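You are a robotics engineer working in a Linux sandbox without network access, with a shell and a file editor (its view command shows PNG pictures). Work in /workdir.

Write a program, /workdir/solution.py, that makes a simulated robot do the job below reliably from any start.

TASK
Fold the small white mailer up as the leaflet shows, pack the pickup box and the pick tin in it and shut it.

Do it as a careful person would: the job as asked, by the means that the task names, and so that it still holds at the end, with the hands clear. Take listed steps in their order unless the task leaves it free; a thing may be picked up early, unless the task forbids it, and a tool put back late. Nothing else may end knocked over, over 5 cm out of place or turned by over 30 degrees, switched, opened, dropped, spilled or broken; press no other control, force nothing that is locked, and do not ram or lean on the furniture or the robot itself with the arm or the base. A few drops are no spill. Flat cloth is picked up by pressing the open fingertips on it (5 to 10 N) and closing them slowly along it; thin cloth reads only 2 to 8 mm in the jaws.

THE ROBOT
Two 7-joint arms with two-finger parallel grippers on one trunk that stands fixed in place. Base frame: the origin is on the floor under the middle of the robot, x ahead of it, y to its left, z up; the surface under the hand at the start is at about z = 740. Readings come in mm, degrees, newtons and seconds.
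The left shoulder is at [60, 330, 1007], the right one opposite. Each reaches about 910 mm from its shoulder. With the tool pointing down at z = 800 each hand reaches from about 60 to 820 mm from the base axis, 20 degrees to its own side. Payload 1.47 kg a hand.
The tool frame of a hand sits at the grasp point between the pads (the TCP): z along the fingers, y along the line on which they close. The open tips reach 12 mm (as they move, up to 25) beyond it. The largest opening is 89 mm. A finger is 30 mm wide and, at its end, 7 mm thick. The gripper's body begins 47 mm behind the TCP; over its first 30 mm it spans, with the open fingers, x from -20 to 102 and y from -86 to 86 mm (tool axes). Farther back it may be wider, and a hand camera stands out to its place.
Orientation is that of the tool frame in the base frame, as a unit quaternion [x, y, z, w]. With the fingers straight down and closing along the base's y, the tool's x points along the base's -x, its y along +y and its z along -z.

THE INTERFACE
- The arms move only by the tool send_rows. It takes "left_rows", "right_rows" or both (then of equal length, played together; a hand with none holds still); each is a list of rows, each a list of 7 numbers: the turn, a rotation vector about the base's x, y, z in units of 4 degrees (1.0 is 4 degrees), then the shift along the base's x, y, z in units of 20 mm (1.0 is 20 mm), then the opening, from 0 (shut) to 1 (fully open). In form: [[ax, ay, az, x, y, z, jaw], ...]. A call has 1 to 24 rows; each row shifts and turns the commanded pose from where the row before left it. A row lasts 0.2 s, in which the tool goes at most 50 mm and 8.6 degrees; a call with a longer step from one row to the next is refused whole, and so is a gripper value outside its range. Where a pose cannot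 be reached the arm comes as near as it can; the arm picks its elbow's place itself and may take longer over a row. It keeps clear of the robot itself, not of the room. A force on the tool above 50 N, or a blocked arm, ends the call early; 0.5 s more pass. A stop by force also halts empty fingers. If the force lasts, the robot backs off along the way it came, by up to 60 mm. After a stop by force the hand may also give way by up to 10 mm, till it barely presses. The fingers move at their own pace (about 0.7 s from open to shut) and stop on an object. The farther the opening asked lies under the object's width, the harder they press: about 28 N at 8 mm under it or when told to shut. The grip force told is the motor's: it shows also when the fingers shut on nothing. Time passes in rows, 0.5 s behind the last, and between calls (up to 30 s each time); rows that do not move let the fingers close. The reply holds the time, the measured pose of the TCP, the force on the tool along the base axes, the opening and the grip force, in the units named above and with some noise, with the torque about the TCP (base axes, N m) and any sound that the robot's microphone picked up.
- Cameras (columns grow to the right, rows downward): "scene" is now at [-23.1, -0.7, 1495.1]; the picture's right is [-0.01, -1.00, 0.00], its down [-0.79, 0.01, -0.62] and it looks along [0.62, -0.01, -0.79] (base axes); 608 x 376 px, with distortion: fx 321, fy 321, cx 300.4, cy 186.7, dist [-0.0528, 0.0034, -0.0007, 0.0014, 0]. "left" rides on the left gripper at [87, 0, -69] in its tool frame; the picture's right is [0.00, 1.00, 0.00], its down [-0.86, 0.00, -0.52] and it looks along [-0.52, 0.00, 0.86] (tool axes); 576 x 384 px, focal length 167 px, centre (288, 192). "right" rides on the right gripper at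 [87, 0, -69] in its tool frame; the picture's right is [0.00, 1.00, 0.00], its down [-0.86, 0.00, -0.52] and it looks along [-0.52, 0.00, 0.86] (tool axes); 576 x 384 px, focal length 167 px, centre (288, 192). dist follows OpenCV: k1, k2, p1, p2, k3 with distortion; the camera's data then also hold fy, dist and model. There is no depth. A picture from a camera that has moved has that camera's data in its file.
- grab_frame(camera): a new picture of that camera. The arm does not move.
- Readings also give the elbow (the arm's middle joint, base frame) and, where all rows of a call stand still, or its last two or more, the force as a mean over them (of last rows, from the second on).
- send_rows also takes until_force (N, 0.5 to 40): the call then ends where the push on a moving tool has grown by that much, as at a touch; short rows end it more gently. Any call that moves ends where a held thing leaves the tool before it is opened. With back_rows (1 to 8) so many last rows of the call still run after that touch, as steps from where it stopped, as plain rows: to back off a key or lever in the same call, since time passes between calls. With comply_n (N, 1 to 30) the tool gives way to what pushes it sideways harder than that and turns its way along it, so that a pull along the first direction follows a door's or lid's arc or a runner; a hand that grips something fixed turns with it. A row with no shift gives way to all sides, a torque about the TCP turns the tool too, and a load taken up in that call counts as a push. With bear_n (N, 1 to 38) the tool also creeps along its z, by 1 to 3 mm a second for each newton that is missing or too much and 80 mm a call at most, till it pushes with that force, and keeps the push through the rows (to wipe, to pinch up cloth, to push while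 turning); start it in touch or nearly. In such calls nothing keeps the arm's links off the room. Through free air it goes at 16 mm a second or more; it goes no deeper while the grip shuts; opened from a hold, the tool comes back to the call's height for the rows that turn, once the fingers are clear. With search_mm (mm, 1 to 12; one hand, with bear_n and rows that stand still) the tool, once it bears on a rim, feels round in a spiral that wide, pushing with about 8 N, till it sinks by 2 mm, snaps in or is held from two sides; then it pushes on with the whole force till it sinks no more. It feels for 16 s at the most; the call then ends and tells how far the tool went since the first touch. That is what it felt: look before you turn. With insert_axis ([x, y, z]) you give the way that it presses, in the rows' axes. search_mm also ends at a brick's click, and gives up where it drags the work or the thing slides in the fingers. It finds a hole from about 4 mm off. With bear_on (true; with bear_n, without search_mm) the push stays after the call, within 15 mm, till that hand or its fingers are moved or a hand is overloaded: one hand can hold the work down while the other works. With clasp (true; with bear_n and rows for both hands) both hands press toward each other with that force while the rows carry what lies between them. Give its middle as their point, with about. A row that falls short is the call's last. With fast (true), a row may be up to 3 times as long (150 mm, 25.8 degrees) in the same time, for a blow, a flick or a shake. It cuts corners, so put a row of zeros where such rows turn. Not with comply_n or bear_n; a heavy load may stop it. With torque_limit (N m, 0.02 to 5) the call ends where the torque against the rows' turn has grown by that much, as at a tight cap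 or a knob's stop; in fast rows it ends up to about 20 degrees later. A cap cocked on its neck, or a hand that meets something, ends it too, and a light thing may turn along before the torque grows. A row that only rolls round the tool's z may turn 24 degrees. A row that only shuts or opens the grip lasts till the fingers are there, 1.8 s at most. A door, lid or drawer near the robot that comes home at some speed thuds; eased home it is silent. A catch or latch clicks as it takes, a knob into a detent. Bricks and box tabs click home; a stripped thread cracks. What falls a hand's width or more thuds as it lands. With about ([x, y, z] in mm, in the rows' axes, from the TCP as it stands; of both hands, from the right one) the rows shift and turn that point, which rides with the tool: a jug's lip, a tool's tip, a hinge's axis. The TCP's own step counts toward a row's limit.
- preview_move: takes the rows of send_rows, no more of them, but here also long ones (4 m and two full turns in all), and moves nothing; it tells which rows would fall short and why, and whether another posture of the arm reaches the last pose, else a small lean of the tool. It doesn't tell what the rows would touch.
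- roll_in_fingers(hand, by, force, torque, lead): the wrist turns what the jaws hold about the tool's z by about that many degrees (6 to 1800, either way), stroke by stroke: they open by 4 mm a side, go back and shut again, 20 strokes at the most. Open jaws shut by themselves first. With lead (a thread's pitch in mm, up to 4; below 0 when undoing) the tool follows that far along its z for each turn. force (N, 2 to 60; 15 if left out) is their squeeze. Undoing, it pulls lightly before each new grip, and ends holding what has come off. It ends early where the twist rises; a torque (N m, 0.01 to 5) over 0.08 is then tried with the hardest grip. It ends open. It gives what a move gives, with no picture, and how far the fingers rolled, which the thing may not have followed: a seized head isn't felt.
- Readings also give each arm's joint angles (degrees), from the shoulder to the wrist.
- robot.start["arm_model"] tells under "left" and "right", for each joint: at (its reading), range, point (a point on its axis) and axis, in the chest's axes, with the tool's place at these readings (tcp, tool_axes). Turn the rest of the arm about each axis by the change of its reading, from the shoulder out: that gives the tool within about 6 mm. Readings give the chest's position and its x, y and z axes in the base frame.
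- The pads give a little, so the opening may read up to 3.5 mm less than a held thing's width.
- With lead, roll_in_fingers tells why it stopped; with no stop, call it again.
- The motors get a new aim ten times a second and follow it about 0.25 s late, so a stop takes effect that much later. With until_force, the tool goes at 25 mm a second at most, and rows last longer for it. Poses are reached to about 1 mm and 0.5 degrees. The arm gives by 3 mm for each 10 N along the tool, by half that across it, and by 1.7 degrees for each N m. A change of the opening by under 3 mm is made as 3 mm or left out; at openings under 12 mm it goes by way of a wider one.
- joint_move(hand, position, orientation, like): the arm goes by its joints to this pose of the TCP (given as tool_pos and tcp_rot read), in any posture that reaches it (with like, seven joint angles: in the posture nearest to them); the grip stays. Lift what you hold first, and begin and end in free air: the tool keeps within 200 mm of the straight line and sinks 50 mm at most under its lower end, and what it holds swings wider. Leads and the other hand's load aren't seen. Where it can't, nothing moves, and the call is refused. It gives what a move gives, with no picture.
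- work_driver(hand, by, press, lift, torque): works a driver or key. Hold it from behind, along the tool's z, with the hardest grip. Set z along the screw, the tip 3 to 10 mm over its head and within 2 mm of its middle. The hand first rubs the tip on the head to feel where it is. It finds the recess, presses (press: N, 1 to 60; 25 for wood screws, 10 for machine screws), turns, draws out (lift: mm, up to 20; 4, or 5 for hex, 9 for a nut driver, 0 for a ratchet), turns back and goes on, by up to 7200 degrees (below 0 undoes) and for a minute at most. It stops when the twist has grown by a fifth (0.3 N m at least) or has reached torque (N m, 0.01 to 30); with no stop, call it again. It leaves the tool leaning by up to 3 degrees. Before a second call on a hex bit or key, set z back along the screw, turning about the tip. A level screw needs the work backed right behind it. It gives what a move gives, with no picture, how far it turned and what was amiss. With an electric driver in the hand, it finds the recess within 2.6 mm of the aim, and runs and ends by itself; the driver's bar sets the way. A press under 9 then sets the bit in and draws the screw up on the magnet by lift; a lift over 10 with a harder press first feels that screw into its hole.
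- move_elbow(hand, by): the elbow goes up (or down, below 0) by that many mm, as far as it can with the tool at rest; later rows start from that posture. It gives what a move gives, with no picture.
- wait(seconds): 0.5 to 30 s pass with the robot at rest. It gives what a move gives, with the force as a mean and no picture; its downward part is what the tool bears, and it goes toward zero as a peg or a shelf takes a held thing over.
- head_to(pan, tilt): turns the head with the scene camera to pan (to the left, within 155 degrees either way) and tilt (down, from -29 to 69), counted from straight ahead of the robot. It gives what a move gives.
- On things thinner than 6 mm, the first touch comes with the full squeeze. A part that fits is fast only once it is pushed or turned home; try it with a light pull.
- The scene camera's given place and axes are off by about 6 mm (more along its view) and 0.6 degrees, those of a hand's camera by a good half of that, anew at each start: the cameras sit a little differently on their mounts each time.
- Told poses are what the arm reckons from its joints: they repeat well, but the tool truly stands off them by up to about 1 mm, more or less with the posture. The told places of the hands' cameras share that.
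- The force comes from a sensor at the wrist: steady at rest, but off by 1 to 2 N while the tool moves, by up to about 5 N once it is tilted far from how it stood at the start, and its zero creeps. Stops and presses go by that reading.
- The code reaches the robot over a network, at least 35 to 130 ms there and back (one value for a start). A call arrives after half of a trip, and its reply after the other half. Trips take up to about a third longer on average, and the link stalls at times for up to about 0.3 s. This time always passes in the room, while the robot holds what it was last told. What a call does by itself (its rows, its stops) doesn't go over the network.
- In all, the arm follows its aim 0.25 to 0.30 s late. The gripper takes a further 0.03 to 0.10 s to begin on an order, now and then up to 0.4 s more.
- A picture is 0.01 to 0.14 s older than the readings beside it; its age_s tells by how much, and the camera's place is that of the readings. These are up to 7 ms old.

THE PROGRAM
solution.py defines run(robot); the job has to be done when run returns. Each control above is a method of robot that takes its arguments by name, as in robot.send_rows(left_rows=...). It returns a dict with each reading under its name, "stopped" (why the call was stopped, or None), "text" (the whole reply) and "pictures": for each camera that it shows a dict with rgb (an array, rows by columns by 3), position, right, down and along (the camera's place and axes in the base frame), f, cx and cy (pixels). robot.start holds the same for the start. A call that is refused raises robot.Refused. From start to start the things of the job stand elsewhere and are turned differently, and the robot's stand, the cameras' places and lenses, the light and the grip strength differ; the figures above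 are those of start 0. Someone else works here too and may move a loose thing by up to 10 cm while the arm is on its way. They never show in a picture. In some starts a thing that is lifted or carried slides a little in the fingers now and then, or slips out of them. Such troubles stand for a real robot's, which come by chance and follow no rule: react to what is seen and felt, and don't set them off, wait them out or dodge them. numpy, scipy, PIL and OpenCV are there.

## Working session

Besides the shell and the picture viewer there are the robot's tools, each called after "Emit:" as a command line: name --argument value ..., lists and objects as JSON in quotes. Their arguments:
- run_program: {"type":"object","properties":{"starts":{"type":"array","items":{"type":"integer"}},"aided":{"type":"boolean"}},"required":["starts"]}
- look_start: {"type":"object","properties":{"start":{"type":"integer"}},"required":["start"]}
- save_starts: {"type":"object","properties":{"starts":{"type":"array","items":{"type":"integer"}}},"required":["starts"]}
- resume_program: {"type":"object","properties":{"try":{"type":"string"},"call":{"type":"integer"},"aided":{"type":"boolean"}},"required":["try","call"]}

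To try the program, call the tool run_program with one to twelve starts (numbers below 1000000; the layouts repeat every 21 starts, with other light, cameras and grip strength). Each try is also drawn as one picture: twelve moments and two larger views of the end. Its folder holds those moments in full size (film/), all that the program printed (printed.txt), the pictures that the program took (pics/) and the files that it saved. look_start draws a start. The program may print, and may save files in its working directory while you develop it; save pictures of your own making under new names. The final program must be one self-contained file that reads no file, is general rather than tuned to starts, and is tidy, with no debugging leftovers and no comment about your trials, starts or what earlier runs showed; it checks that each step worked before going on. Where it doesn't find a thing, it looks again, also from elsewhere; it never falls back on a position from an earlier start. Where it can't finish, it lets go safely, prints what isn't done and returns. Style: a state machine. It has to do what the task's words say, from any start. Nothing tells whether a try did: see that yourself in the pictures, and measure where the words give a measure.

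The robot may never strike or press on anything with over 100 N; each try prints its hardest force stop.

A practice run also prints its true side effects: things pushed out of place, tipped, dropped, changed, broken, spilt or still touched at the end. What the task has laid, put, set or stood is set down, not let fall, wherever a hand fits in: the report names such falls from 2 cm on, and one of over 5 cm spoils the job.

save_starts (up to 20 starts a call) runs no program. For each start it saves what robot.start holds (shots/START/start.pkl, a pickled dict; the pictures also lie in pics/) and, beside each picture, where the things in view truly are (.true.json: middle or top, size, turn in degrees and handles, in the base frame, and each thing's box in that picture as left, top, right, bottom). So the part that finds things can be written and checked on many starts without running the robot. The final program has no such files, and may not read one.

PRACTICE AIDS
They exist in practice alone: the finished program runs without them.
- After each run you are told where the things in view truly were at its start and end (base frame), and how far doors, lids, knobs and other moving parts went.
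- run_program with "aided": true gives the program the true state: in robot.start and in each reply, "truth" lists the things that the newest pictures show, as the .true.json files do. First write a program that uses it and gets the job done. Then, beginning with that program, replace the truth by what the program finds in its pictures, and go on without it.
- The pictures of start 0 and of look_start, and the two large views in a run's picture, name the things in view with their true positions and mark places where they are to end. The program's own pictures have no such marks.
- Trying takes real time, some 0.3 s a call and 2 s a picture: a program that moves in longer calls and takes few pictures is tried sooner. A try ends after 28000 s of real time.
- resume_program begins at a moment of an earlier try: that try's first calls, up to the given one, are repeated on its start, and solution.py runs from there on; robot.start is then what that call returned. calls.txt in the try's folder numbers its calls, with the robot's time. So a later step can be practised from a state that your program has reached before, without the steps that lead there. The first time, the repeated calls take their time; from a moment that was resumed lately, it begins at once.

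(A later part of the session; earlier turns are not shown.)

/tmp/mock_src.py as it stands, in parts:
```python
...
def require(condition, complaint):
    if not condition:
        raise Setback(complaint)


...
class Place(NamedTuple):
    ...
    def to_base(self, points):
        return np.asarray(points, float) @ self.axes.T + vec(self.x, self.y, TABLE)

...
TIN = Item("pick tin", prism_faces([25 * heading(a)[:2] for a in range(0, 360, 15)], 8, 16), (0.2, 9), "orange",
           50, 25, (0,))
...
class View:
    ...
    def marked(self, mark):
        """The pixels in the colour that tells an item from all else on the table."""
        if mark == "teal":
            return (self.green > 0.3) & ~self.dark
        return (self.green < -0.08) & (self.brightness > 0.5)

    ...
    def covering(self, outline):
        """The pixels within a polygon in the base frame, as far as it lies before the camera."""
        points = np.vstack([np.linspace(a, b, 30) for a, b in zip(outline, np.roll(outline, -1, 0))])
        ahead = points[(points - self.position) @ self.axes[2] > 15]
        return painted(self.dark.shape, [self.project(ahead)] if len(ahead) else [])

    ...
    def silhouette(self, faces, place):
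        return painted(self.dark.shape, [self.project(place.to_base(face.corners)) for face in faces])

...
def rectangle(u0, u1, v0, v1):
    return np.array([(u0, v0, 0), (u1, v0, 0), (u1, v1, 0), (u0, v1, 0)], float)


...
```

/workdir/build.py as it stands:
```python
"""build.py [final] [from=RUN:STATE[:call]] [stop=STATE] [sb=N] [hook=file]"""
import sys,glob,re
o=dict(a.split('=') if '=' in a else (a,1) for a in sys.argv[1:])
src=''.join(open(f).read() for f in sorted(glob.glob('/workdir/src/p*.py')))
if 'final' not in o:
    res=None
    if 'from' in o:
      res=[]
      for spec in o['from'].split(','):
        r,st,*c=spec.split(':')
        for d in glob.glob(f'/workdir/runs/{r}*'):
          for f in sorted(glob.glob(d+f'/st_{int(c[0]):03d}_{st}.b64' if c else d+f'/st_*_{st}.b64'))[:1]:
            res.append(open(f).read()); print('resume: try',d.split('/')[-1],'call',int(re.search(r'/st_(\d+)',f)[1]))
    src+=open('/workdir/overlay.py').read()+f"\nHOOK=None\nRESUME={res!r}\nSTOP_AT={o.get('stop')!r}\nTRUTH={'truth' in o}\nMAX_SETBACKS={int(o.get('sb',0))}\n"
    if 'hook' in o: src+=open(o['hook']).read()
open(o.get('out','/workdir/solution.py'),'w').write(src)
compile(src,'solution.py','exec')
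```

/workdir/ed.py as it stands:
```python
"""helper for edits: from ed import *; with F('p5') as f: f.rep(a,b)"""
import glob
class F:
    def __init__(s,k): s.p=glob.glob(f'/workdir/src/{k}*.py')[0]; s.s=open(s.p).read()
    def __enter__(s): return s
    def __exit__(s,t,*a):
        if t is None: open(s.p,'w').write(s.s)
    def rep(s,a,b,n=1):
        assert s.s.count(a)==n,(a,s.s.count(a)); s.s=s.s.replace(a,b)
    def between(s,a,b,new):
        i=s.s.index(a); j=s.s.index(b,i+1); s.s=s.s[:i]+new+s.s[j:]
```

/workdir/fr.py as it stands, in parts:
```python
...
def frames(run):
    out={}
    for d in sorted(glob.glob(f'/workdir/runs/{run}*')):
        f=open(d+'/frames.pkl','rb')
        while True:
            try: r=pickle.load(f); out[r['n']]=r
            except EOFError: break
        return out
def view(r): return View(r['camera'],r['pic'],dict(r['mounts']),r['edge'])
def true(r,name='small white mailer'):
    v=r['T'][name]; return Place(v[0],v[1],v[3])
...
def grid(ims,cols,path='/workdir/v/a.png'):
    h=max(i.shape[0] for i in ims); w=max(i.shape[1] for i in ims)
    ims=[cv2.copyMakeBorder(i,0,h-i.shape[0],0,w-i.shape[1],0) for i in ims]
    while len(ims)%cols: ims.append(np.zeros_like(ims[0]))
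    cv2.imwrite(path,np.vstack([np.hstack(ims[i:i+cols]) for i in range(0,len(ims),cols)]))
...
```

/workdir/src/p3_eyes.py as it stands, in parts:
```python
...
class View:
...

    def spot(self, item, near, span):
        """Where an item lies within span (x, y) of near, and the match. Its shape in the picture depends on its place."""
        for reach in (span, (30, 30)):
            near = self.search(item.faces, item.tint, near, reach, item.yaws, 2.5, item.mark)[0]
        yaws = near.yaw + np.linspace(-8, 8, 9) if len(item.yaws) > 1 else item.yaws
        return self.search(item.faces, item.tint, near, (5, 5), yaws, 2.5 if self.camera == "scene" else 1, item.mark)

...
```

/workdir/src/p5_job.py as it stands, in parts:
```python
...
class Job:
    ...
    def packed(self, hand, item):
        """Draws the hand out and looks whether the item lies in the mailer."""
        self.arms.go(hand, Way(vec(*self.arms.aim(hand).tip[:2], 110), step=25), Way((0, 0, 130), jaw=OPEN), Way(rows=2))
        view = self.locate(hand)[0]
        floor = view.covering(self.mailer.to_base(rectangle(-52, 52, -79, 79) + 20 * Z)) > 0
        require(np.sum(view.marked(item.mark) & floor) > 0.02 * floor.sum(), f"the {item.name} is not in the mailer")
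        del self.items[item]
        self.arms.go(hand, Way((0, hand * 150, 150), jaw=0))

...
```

Emit:
resume_program --try "055_start0" --call 219 --aided true

```text
start 0: the program ran to its end; ended at 507 s after 57 calls; force stops 0; side effects: none; picture: runs/058_start0/film.png
truly, at the start (base frame, mm): small white mailer middle [568.0, -66.0, 741.0], turned -94.0 degrees; pickup box middle [579.0, 262.0, 749.0], turned -73.0 degrees; small white mailer inside top [572.0, -66.0, 743.0], turned -94.0 degrees; pick tin middle [594.0, -343.0, 748.0], turned -3.0 degrees; small white mailer right inner wall middle [555.0, -248.0, 741.0], turned to 0.0 degrees (shut 90.0, open 0.0); small white mailer right wall top middle [557.0, -216.0, 741.0], turned to 0.0 degrees (shut 90.0, open 0.0); small white mailer right outer wall middle [560.0, -183.0, 741.0], turned to -0.0 degrees (shut 90.0, open 0.0); small white mailer right front ear middle [478.0, -168.0, 741.0], turned to -0.0 degrees (shut 90.0, open 0.0); small white mailer right back ear middle [642.0, -180.0, 741.0], turned to 0.0 degrees (shut 90.0, open 0.0); small white mailer front wall middle [485.0, -59.0, 741.0], turned to 0.0 degrees (shut 90.0, open 0.0); small white mailer right lid wing middle [726.0, -176.0, 741.0], turned to 0.0 degrees (shut 90.0, open 0.0); small white mailer back wall middle [652.0, -72.0, 741.0], turned to -0.0 degrees (shut 90.0, open 0.0); small white mailer lid middle [733.0, -78.0, 741.0], turned to -0.0 degrees (shut 90.0, open 0.0); lamp jewel middle [448.0, -230.0, 585.0], turned -90.0 degrees; small white mailer left front ear middle [494.0, 49.0, 741.0], turned to -0.0 degrees (shut 90.0, open 0.0); amplifier chassis middle [520.0, 455.0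, 624.0], turned -90.0 degrees
truly, at the end (base frame, mm): small white mailer right wall top middle [480.0, -76.0, 800.0], turned to 93.4 degrees (shut 90.0, open 0.0); small white mailer left wall top middle [482.0, 95.0, 800.0], turned to 93.1 degrees (shut 90.0, open 0.0); small white mailer right outer wall middle [480.0, -79.0, 771.0], turned to 89.5 degrees (shut 90.0, open 0.0); small white mailer left outer wall middle [482.0, 98.0, 771.0], turned to 89.5 degrees (shut 90.0, open 0.0); small white mailer left lid wing middle [483.0, 86.0, 777.0], turned to 90.1 degrees (shut 90.0, open 0.0); small white mailer right inner wall middle [480.0, -72.0, 771.0], turned to 85.9 degrees (shut 90.0, open 0.0); small white mailer left inner wall middle [482.0, 91.0, 771.0], turned to 86.2 degrees (shut 90.0, open 0.0); small white mailer lid middle [481.0, 10.0, 798.0], turned to 91.3 degrees (shut 90.0, open 0.0); small white mailer front wall middle [426.0, 10.0, 771.0], turned to 89.2 degrees (shut 90.0, open 0.0); mailer leaflet middle [794.0, 346.0, 873.0], turned -88.0 degrees; lamp jewel middle [448.0, -230.0, 585.0], turned -90.0 degrees; fuse cap middle [448.0, -150.0, 587.0], turned -90.0 degrees
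truly, parts that move: small white mailer right inner wall turns from 90 (shut) to 0 (open) degrees: 0 at the start, 0 to 85.9 on the way, 85.9 at the end; small white mailer right wall top turns from 90 (shut) to 0 (open) degrees: 0 at the start, 0 to 93.5 on the way, 93.4 at the end; small white mailer right outer wall turns from 90 (shut) to 0 (open) degrees: -0 at the start, -0 to 89.5 on the way, 89.5 at the end; small white mailer right front ear turns from 90 (shut) to 0 (open) degrees: -0 at the start, -0 to 89.5 on the way, 89.5 at the end; small white mailer right back ear turns from 90 (shut) to 0 (open) degrees: 0 at the start, 0 to 0 on the way, 0 at the end; small white mailer front wall turns from 90 (shut) to 0 (open) degrees: 0 at the start, 0 to 90.2 on the way, 89.2 at the end; small white mailer right lid wing turns from 90 (shut) to 0 (open) degrees: 0 at the start, -1.4 to 172 on the way, 91.4 at the end; small white mailer back wall turns from 90 (shut) to 0 (open) degrees: -0 at the start, -0 to 91.3 on the way, 91.2 at the end
The mailer is folded, packed and shut.
end t 507.1 calls 276 T=88 L=91 B=91 F=89 lbe=90 rbe=90 rfe=90 lfe=90 ro=89 li=86 lt=94 lo=90 rw=91 ri=86 rt=94 lw=90
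```

View /workdir/runs/058_start0/film.png

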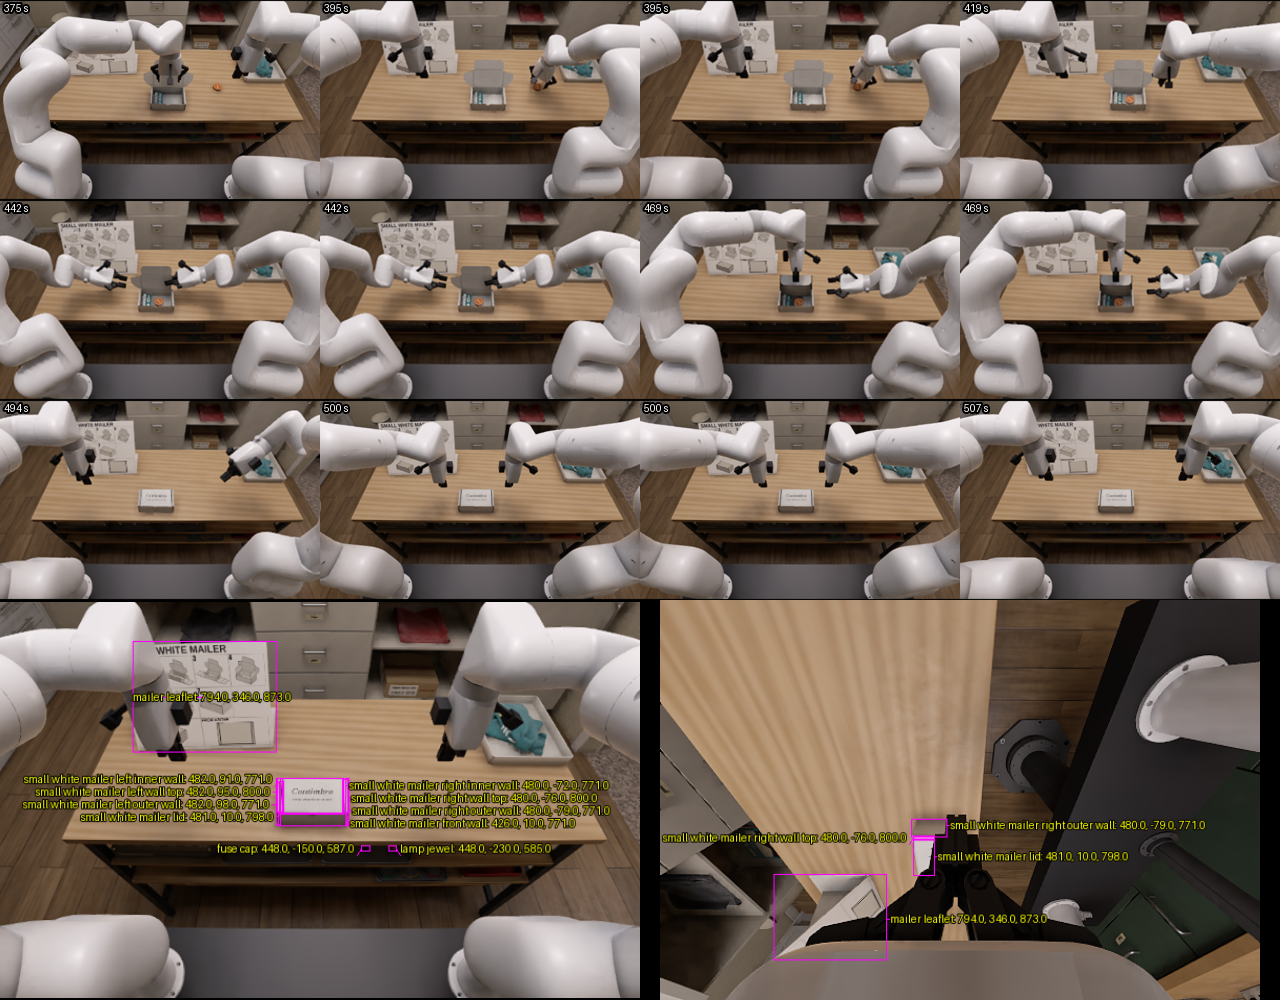

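```bash
cd /workdir; python3 lg.py 058 WINGS; cp -r src src_058
```

```text
##### 058_start0
===== WINGS after call 238 L=-17 B=89 F=90 lbe=90 rbe=90 rfe=90 lfe=90 ro=89 li=86 lt=94 lo=90 rw=-2 ri=86 rt=94
   locate: err 1.5,0.6,-0.4 before 0.1,0.9,-0.3
247 wings:1386  |L 78,62,111 F-0,1,0 w2.8 # M@492,-50,744,-1,2 box@499,-1,754,179,2 tin@498,-65,753,41,2 L=-22
248 wings:1391  |L 38,124,116 F0,0,0 w3.2 |R 69,-128,115 F1,2,-1 w20.0 # M@480,10,742,0,1 box@484,59,753,-180,1 tin@485,-5,752,42,1 L=-3 B=90
249 wings:1395>fold_wing:1362  |R 50,-44,115 F0,0,-1 w35.5 # M@480,12,742,-1,1 box@484,61,753,179,1 tin@484,-3,752,41,1 rw=150
250 wings:1395>fold_wing:1363  |R 53,-44,115 F-2,3,-1 w8.0 # M@481,10,742,0,1 box@484,59,753,-180,1 tin@485,-5,752,42,1 rw=172
251 wings:1396  |L 56,150,116 F-0,1,1 w40.0 # M@482,9,742,-1,1 box@485,58,753,179,1 tin@485,-6,752,41,1 L=-4
252 wings:1397>fold_wing:1362  |L 50,44,116 F-1,3,1 w36.5 # M@482,8,742,-1,1 lw=145
253 wings:1397>fold_wing:1363  |L 54,44,116 F2,0,1 w8.0 # M@480,10,742,0,1 box@481,59,753,-180,1 tin@482,-5,752,42,1 lw=172
254 wings:1398>leave_wing:1368  |L 31,150,115 F-0,1,0 w70.0 # M@482,9,742,-1,1 box@484,59,753,179,1 tin@483,-5,752,41,1 lw=90
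===== SHUT_LID after call 254 L=-4 B=90 F=90 lbe=90 rbe=90 rfe=90 lfe=90 ro=89 li=86 lt=94 lo=90 rw=172 ri=86 rt=94 lw=90
255 shut_lid:1418  |L 5,-0,177 F2,0,4 w40.8 # M@480,9,742,0,0 box@481,59,753,-180,0 tin@482,-5,751,42,0 T=72 L=-3
256 shut_lid:1418  |L 4,-0,157 F1,1,5 w40.8 # M@481,9,742,0,0 box@483,58,753,-180,0 tin@483,-6,751,42,0 T=100
257 shut_lid:1421  |L 28,0,206 F0,0,1 w40.0 # M@482,9,742,-1,1 box@484,59,753,179,1 tin@483,-5,752,41,1 T=50 L=-4
258 shut_lid:1422  |L 44,0,157 F2,1,5 w34.5 # M@482,10,742,-1,0 box@483,59,753,179,0 tin@483,-5,751,41,0 T=104
259 shut_lid:1424>leave_wing:1368  |R 32,-151,114 F1,2,-0 w70.0 # M@482,10,-1,0 box@484,59,752,179,0 L=-2 rw=91
260 shut_lid:1428  |R 71,4,34 F1,2,-2 # T=105
261 shut_lid:1429  |L -31,1,78 F-1,1,4 w35.5 # M@483,10,0,0 box@484,60,752,-180,0 tin@484,-5,751,41,0 T=108 B=91 L=68
262 shut_lid:1431  |L -40,-0,63 F1,1,6 w35.2 # M@481,10,-1,0 box@482,61,752,179,0 tin@482,-5,751,41,0 L=91 T=88 F=89
   locate: err 1.6,-0.5,-0.1 before -1.0,-0.0,1.0 (stale)
```

```bash
cd /workdir; cat fr.py vf.py; python3 lg.py 058 PACK_TIN WINGS -v | cut -c1-170
```

```text
"""helpers to replay saved frames offline"""
import sys,glob,pickle
exec(''.join(open(f).read() for f in sorted(glob.glob('/workdir/src/p*.py'))))
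np.set_printoptions(precision=1,suppress=True,linewidth=200)
def frames(run):
    out={}
    for d in sorted(glob.glob(f'/workdir/runs/{run}*')):
        f=open(d+'/frames.pkl','rb')
        while True:
            try: r=pickle.load(f); out[r['n']]=r
            except EOFError: break
        return out
def view(r): return View(r['camera'],r['pic'],dict(r['mounts']),r['edge'])
def true(r,name='small white mailer'):
    v=r['T'][name]; return Place(v[0],v[1],v[3])
def draw(v,faces,tint,place,sc=2,crop=None,span=3,flip=True):
    im=cv2.resize(v.picture['rgb'][...,::-1],None,fx=sc,fy=sc,interpolation=cv2.INTER_CUBIC)
    pts,n=v.outline(faces,place)
    px=v.project(place.to_base(pts)) if len(pts) else np.zeros((0,2))
    f=v.edges(px,n,tint,span) if len(pts) else []
    for p,k,e in zip(px,n,f):
        q=tuple(((p+.5)*sc).astype(int))
        cv2.circle(im,q,1,(255,0,0) if np.isinf(e) else (0,0,255) if np.isnan(e) else (0,255,0) if abs(e)<1.3 else (0,255,255),-1)
    if crop:
        c=((v.project(place.to_base(vec(0,0,8))[None])[0])*sc).astype(int); im=cv2.copyMakeBorder(im,*[2000]*4,0)
        im=im[c[1]+2000-crop:c[1]+2000+crop,c[0]+2000-crop:c[0]+2000+crop]
    return im[::-1,::-1].copy() if flip and v.camera!='scene' else im
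def grid(ims,cols,path='/workdir/v/a.png'):
    h=max(i.shape[0] for i in ims); w=max(i.shape[1] for i in ims)
    ims=[cv2.copyMakeBorder(i,0,h-i.shape[0],0,w-i.shape[1],0) for i in ims]
    while len(ims)%cols: ims.append(np.zeros_like(ims[0]))
    cv2.imwrite(path,np.vstack([np.hstack(ims[i:i+cols]) for i in range(0,len(ims),cols)]))
def recs(run):
    f=open(sorted(glob.glob(f'/workdir/runs/{run}*'))[0]+'/rec.pkl','rb'); out={}
    while True:
        try: r=pickle.load(f); out[r[0]]=r[1:]
        except EOFError: return out
"""vf.py RUN n n ... [t]: draw frames with the model at the true place (t: with true folds)"""
exec(open('/workdir/fr.py').read())
K={'F':'front','B':'back','L':'lid','T':'flap'}
for c,s in (('l',1),('r',-1)):
    K.update({c+'fe':('front ear',s),c+'be':('back ear',s),c+'w':('wing',s),c+'o':('outer',s),c+'t':('top',s),c+'i':('inner',s)})
def tf(r): return {K[k]:v for k,v in r['A'].items()}
if __name__=='__main__':
    ims=[]; F=None
    for a in sys.argv[1:]:
        if a=='t': continue
        if a[0]=='0' and len(a)>=3: F=frames(a); continue
        r=F[int(a)]; v=view(r)
        ims.append(draw(v,mailer_faces(tf(r) if 't' in sys.argv else r['folds'],r['loose']),CARD_TINT,true(r),sc=1.6))
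    grid(ims,2)
##### 058_start0
===== PACK_TIN after call 219 L=-17 B=89 F=90 lbe=90 rbe=90 rfe=90 lfe=90 ro=89 li=86 lt=94 lo=90 rw=-2 ri=86 rt=94
220 pick:1047>park:926  |L -0,270,250 F-0,0,0 #
221 pick:1047>park:927 joint_move |l -0,270,251 F0.0,0.0,0 #
222 pick:1048>park:926  |R -0,-270,250 F0,1,0 #
223 pick:1048>park:927 joint_move |r -0,-270,250 F0.0,1,0 #
224 pack:1323>pick:1052  |R 0,0,102 F0,-1,0 w76.5 #
225 pack:1323>pick:1053 right #
226 pack:1323>pick:1052  |R 0,-0,30 F1,-0,0 w76.5 #
227 pack:1323>pick:1053 right #
228 pack:1323>pick:1061  |R 0,-0,-1 F0,-0,0 w76.5 #
229 pack:1323>pick:1063  |R 0,-0,5 F0,-1,0 w49.5 # tin@594,-342,749,-3,0
230 pack_tin:1350>pack:1324  |R 1,0,100 F0,-0,-0 w49.5 # tin@593,-342,843,-3,0
231 pack_tin:1350>pack:1326  |R 2,-15,100 F-0,0,-0 w49.5 # tin@498,-67,844,41,0
232 locate:888 right #
   fit ['right'] 49 494,-51,-1 share 0.94
   locate: err 0.1,0.4,-0.3 before 0.0,0.0,0.0
233 pack_tin:1350>pack:1329  |R 2,-15,78 F0,1,0 w49.5 # tin@498,-66,822,41,0
234 pack:1330>set_down:1085  |R 2,-15,7 F-0,1,1 w49.5 # tin@498,-66,751,41,0 >> stopped in row 15 (right hand): touchne, as far along as the tool got
235 pack:1330>set_down:1088  |R 2,-15,45 F-0,1,0 w58.0 # box@499,-2,752,179,0
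236 pack_tin:1350>packed:1335  |R -0,0,130 F0,1,0 w88.8 #
237 locate:888 right #
   fit ['right'] 49 494,-50,-1 share 0.97
   locate: err 0.1,0.9,-0.3 before 0.1,0.4,-0.3
238 pack_tin:1350>packed:1340  |R -0,-150,150 F0,1,0 #
===== WINGS after call 238 L=-17 B=89 F=90 lbe=90 rbe=90 rfe=90 lfe=90 ro=89 li=86 lt=94 lo=90 rw=-2 ri=86 rt=94
```

```bash
cd /workdir; cat > t.py <<'E'
exec(open('/workdir/fr.py').read())
F=frames('058'); G=frames('055')
ims=[]
for r in (F[227],F[232],F[237],G[max(G)]):
    v=view(r); im=v.picture['rgb'][...,::-1].copy()
    ims.append(cv2.resize(im,None,fx=1.2,fy=1.2))
r=F[237]; v=view(r); t=true(r,'pick tin'); 
m=v.silhouette(TIN.faces[:1],t)>0
print(np.percentile(v.warmth[m],[10,50,90]),np.percentile(v.green[m],[10,50,90])*10,np.percentile(v.brightness[m],[10,50,90]))
floor=v.covering(true(r).to_base(rectangle(-52,52,-79,79)+20*Z))>0
print(m.sum()/floor.sum(), np.percentile(v.warmth[floor&~m&~v.dark],[10,50,90,99])*10)
grid(ims,2)
E
python3 t.py
```

```text
[-0.3 -0.2  0.1] [-1.4 -0.2  0.5] [0.8 0.9 1. ]
0.11139844837875472 [-5.9 -4.1 -1.8  0.6]
```

View /workdir/v/a.png

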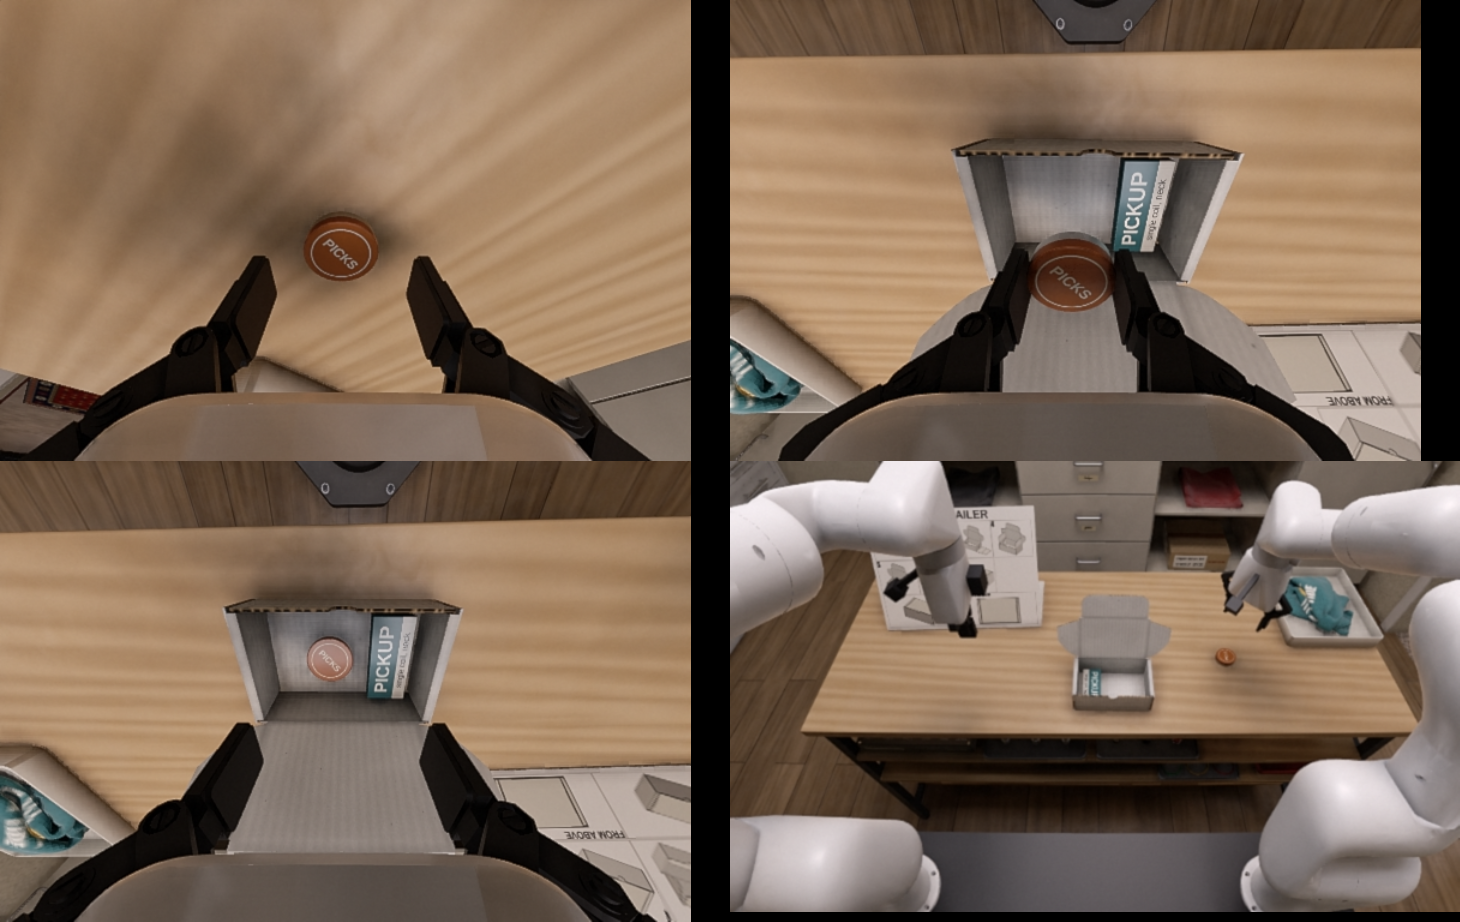

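```bash
cd /workdir; cat > t.py <<'E'
exec(open('/workdir/fr.py').read())
np.set_printoptions(precision=3)
for run in ('055','057','058'):
  for n,r in frames(run).items():
    if any('pack' in w for w in r['where']) and any('locate' in w for w in r['where']) and r['camera']!='scene':
      v=view(r)
      floor=(v.covering(true(r).to_base(rectangle(-52,52,-79,79)+20*Z))>0)&~v.dark
      g=v.green[floor]; g=g-np.median(g)
      print(run,n,r['where'][-2],[ '%.3f'%np.mean(g>t) for t in (.08,.12,.16)],['%.3f'%np.mean(g<-t) for t in (.08,.12,.16)])
E
python3 t.py
```

```text
055 212 locate:1565 ['0.192', '0.186', '0.181'] ['0.145', '0.053', '0.011']
055 218 locate:1565 ['0.142', '0.107', '0.074'] ['0.041', '0.029', '0.015']
057 232 locate:1576 ['0.144', '0.122', '0.082'] ['0.134', '0.097', '0.054']
057 237 locate:1576 ['0.153', '0.117', '0.070'] ['0.212', '0.145', '0.087']
058 232 locate:1587 ['0.145', '0.121', '0.080'] ['0.147', '0.108', '0.064']
058 237 locate:1587 ['0.153', '0.116', '0.069'] ['0.223', '0.155', '0.086']
```

```bash
cd /workdir; cat > t.py <<'E'
from ed import *
with F('p3') as f:
    f.rep('''    def spot(self, item, near, span):''','''    def shows_on_card(self, mark, region):
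        """Whether a mark is there in a region of white card, on which colours look paler."""
        green = self.green[(region > 0) & ~self.dark]
        return len(green) > 200 and np.mean((green - np.median(green)) * (1 if mark == "teal" else -1) > 0.15) > 0.04

    def spot(self, item, near, span):''')
with F('p5') as f:
    f.rep('''        floor = view.covering(self.mailer.to_base(rectangle(-52, 52, -79, 79) + 20 * Z)) > 0
        require(np.sum(view.marked(item.mark) & floor) > 0.02 * floor.sum(), f"the {item.name} is not in the mailer")
''','''        floor = view.covering(self.mailer.to_base(rectangle(-52, 52, -79, 79) + 20 * Z))
        require(view.shows_on_card(item.mark, floor), f"the {item.name} is not in the mailer")
''')
E
python3 t.py; python3 build.py sb=1
```

```text
(no output)
```

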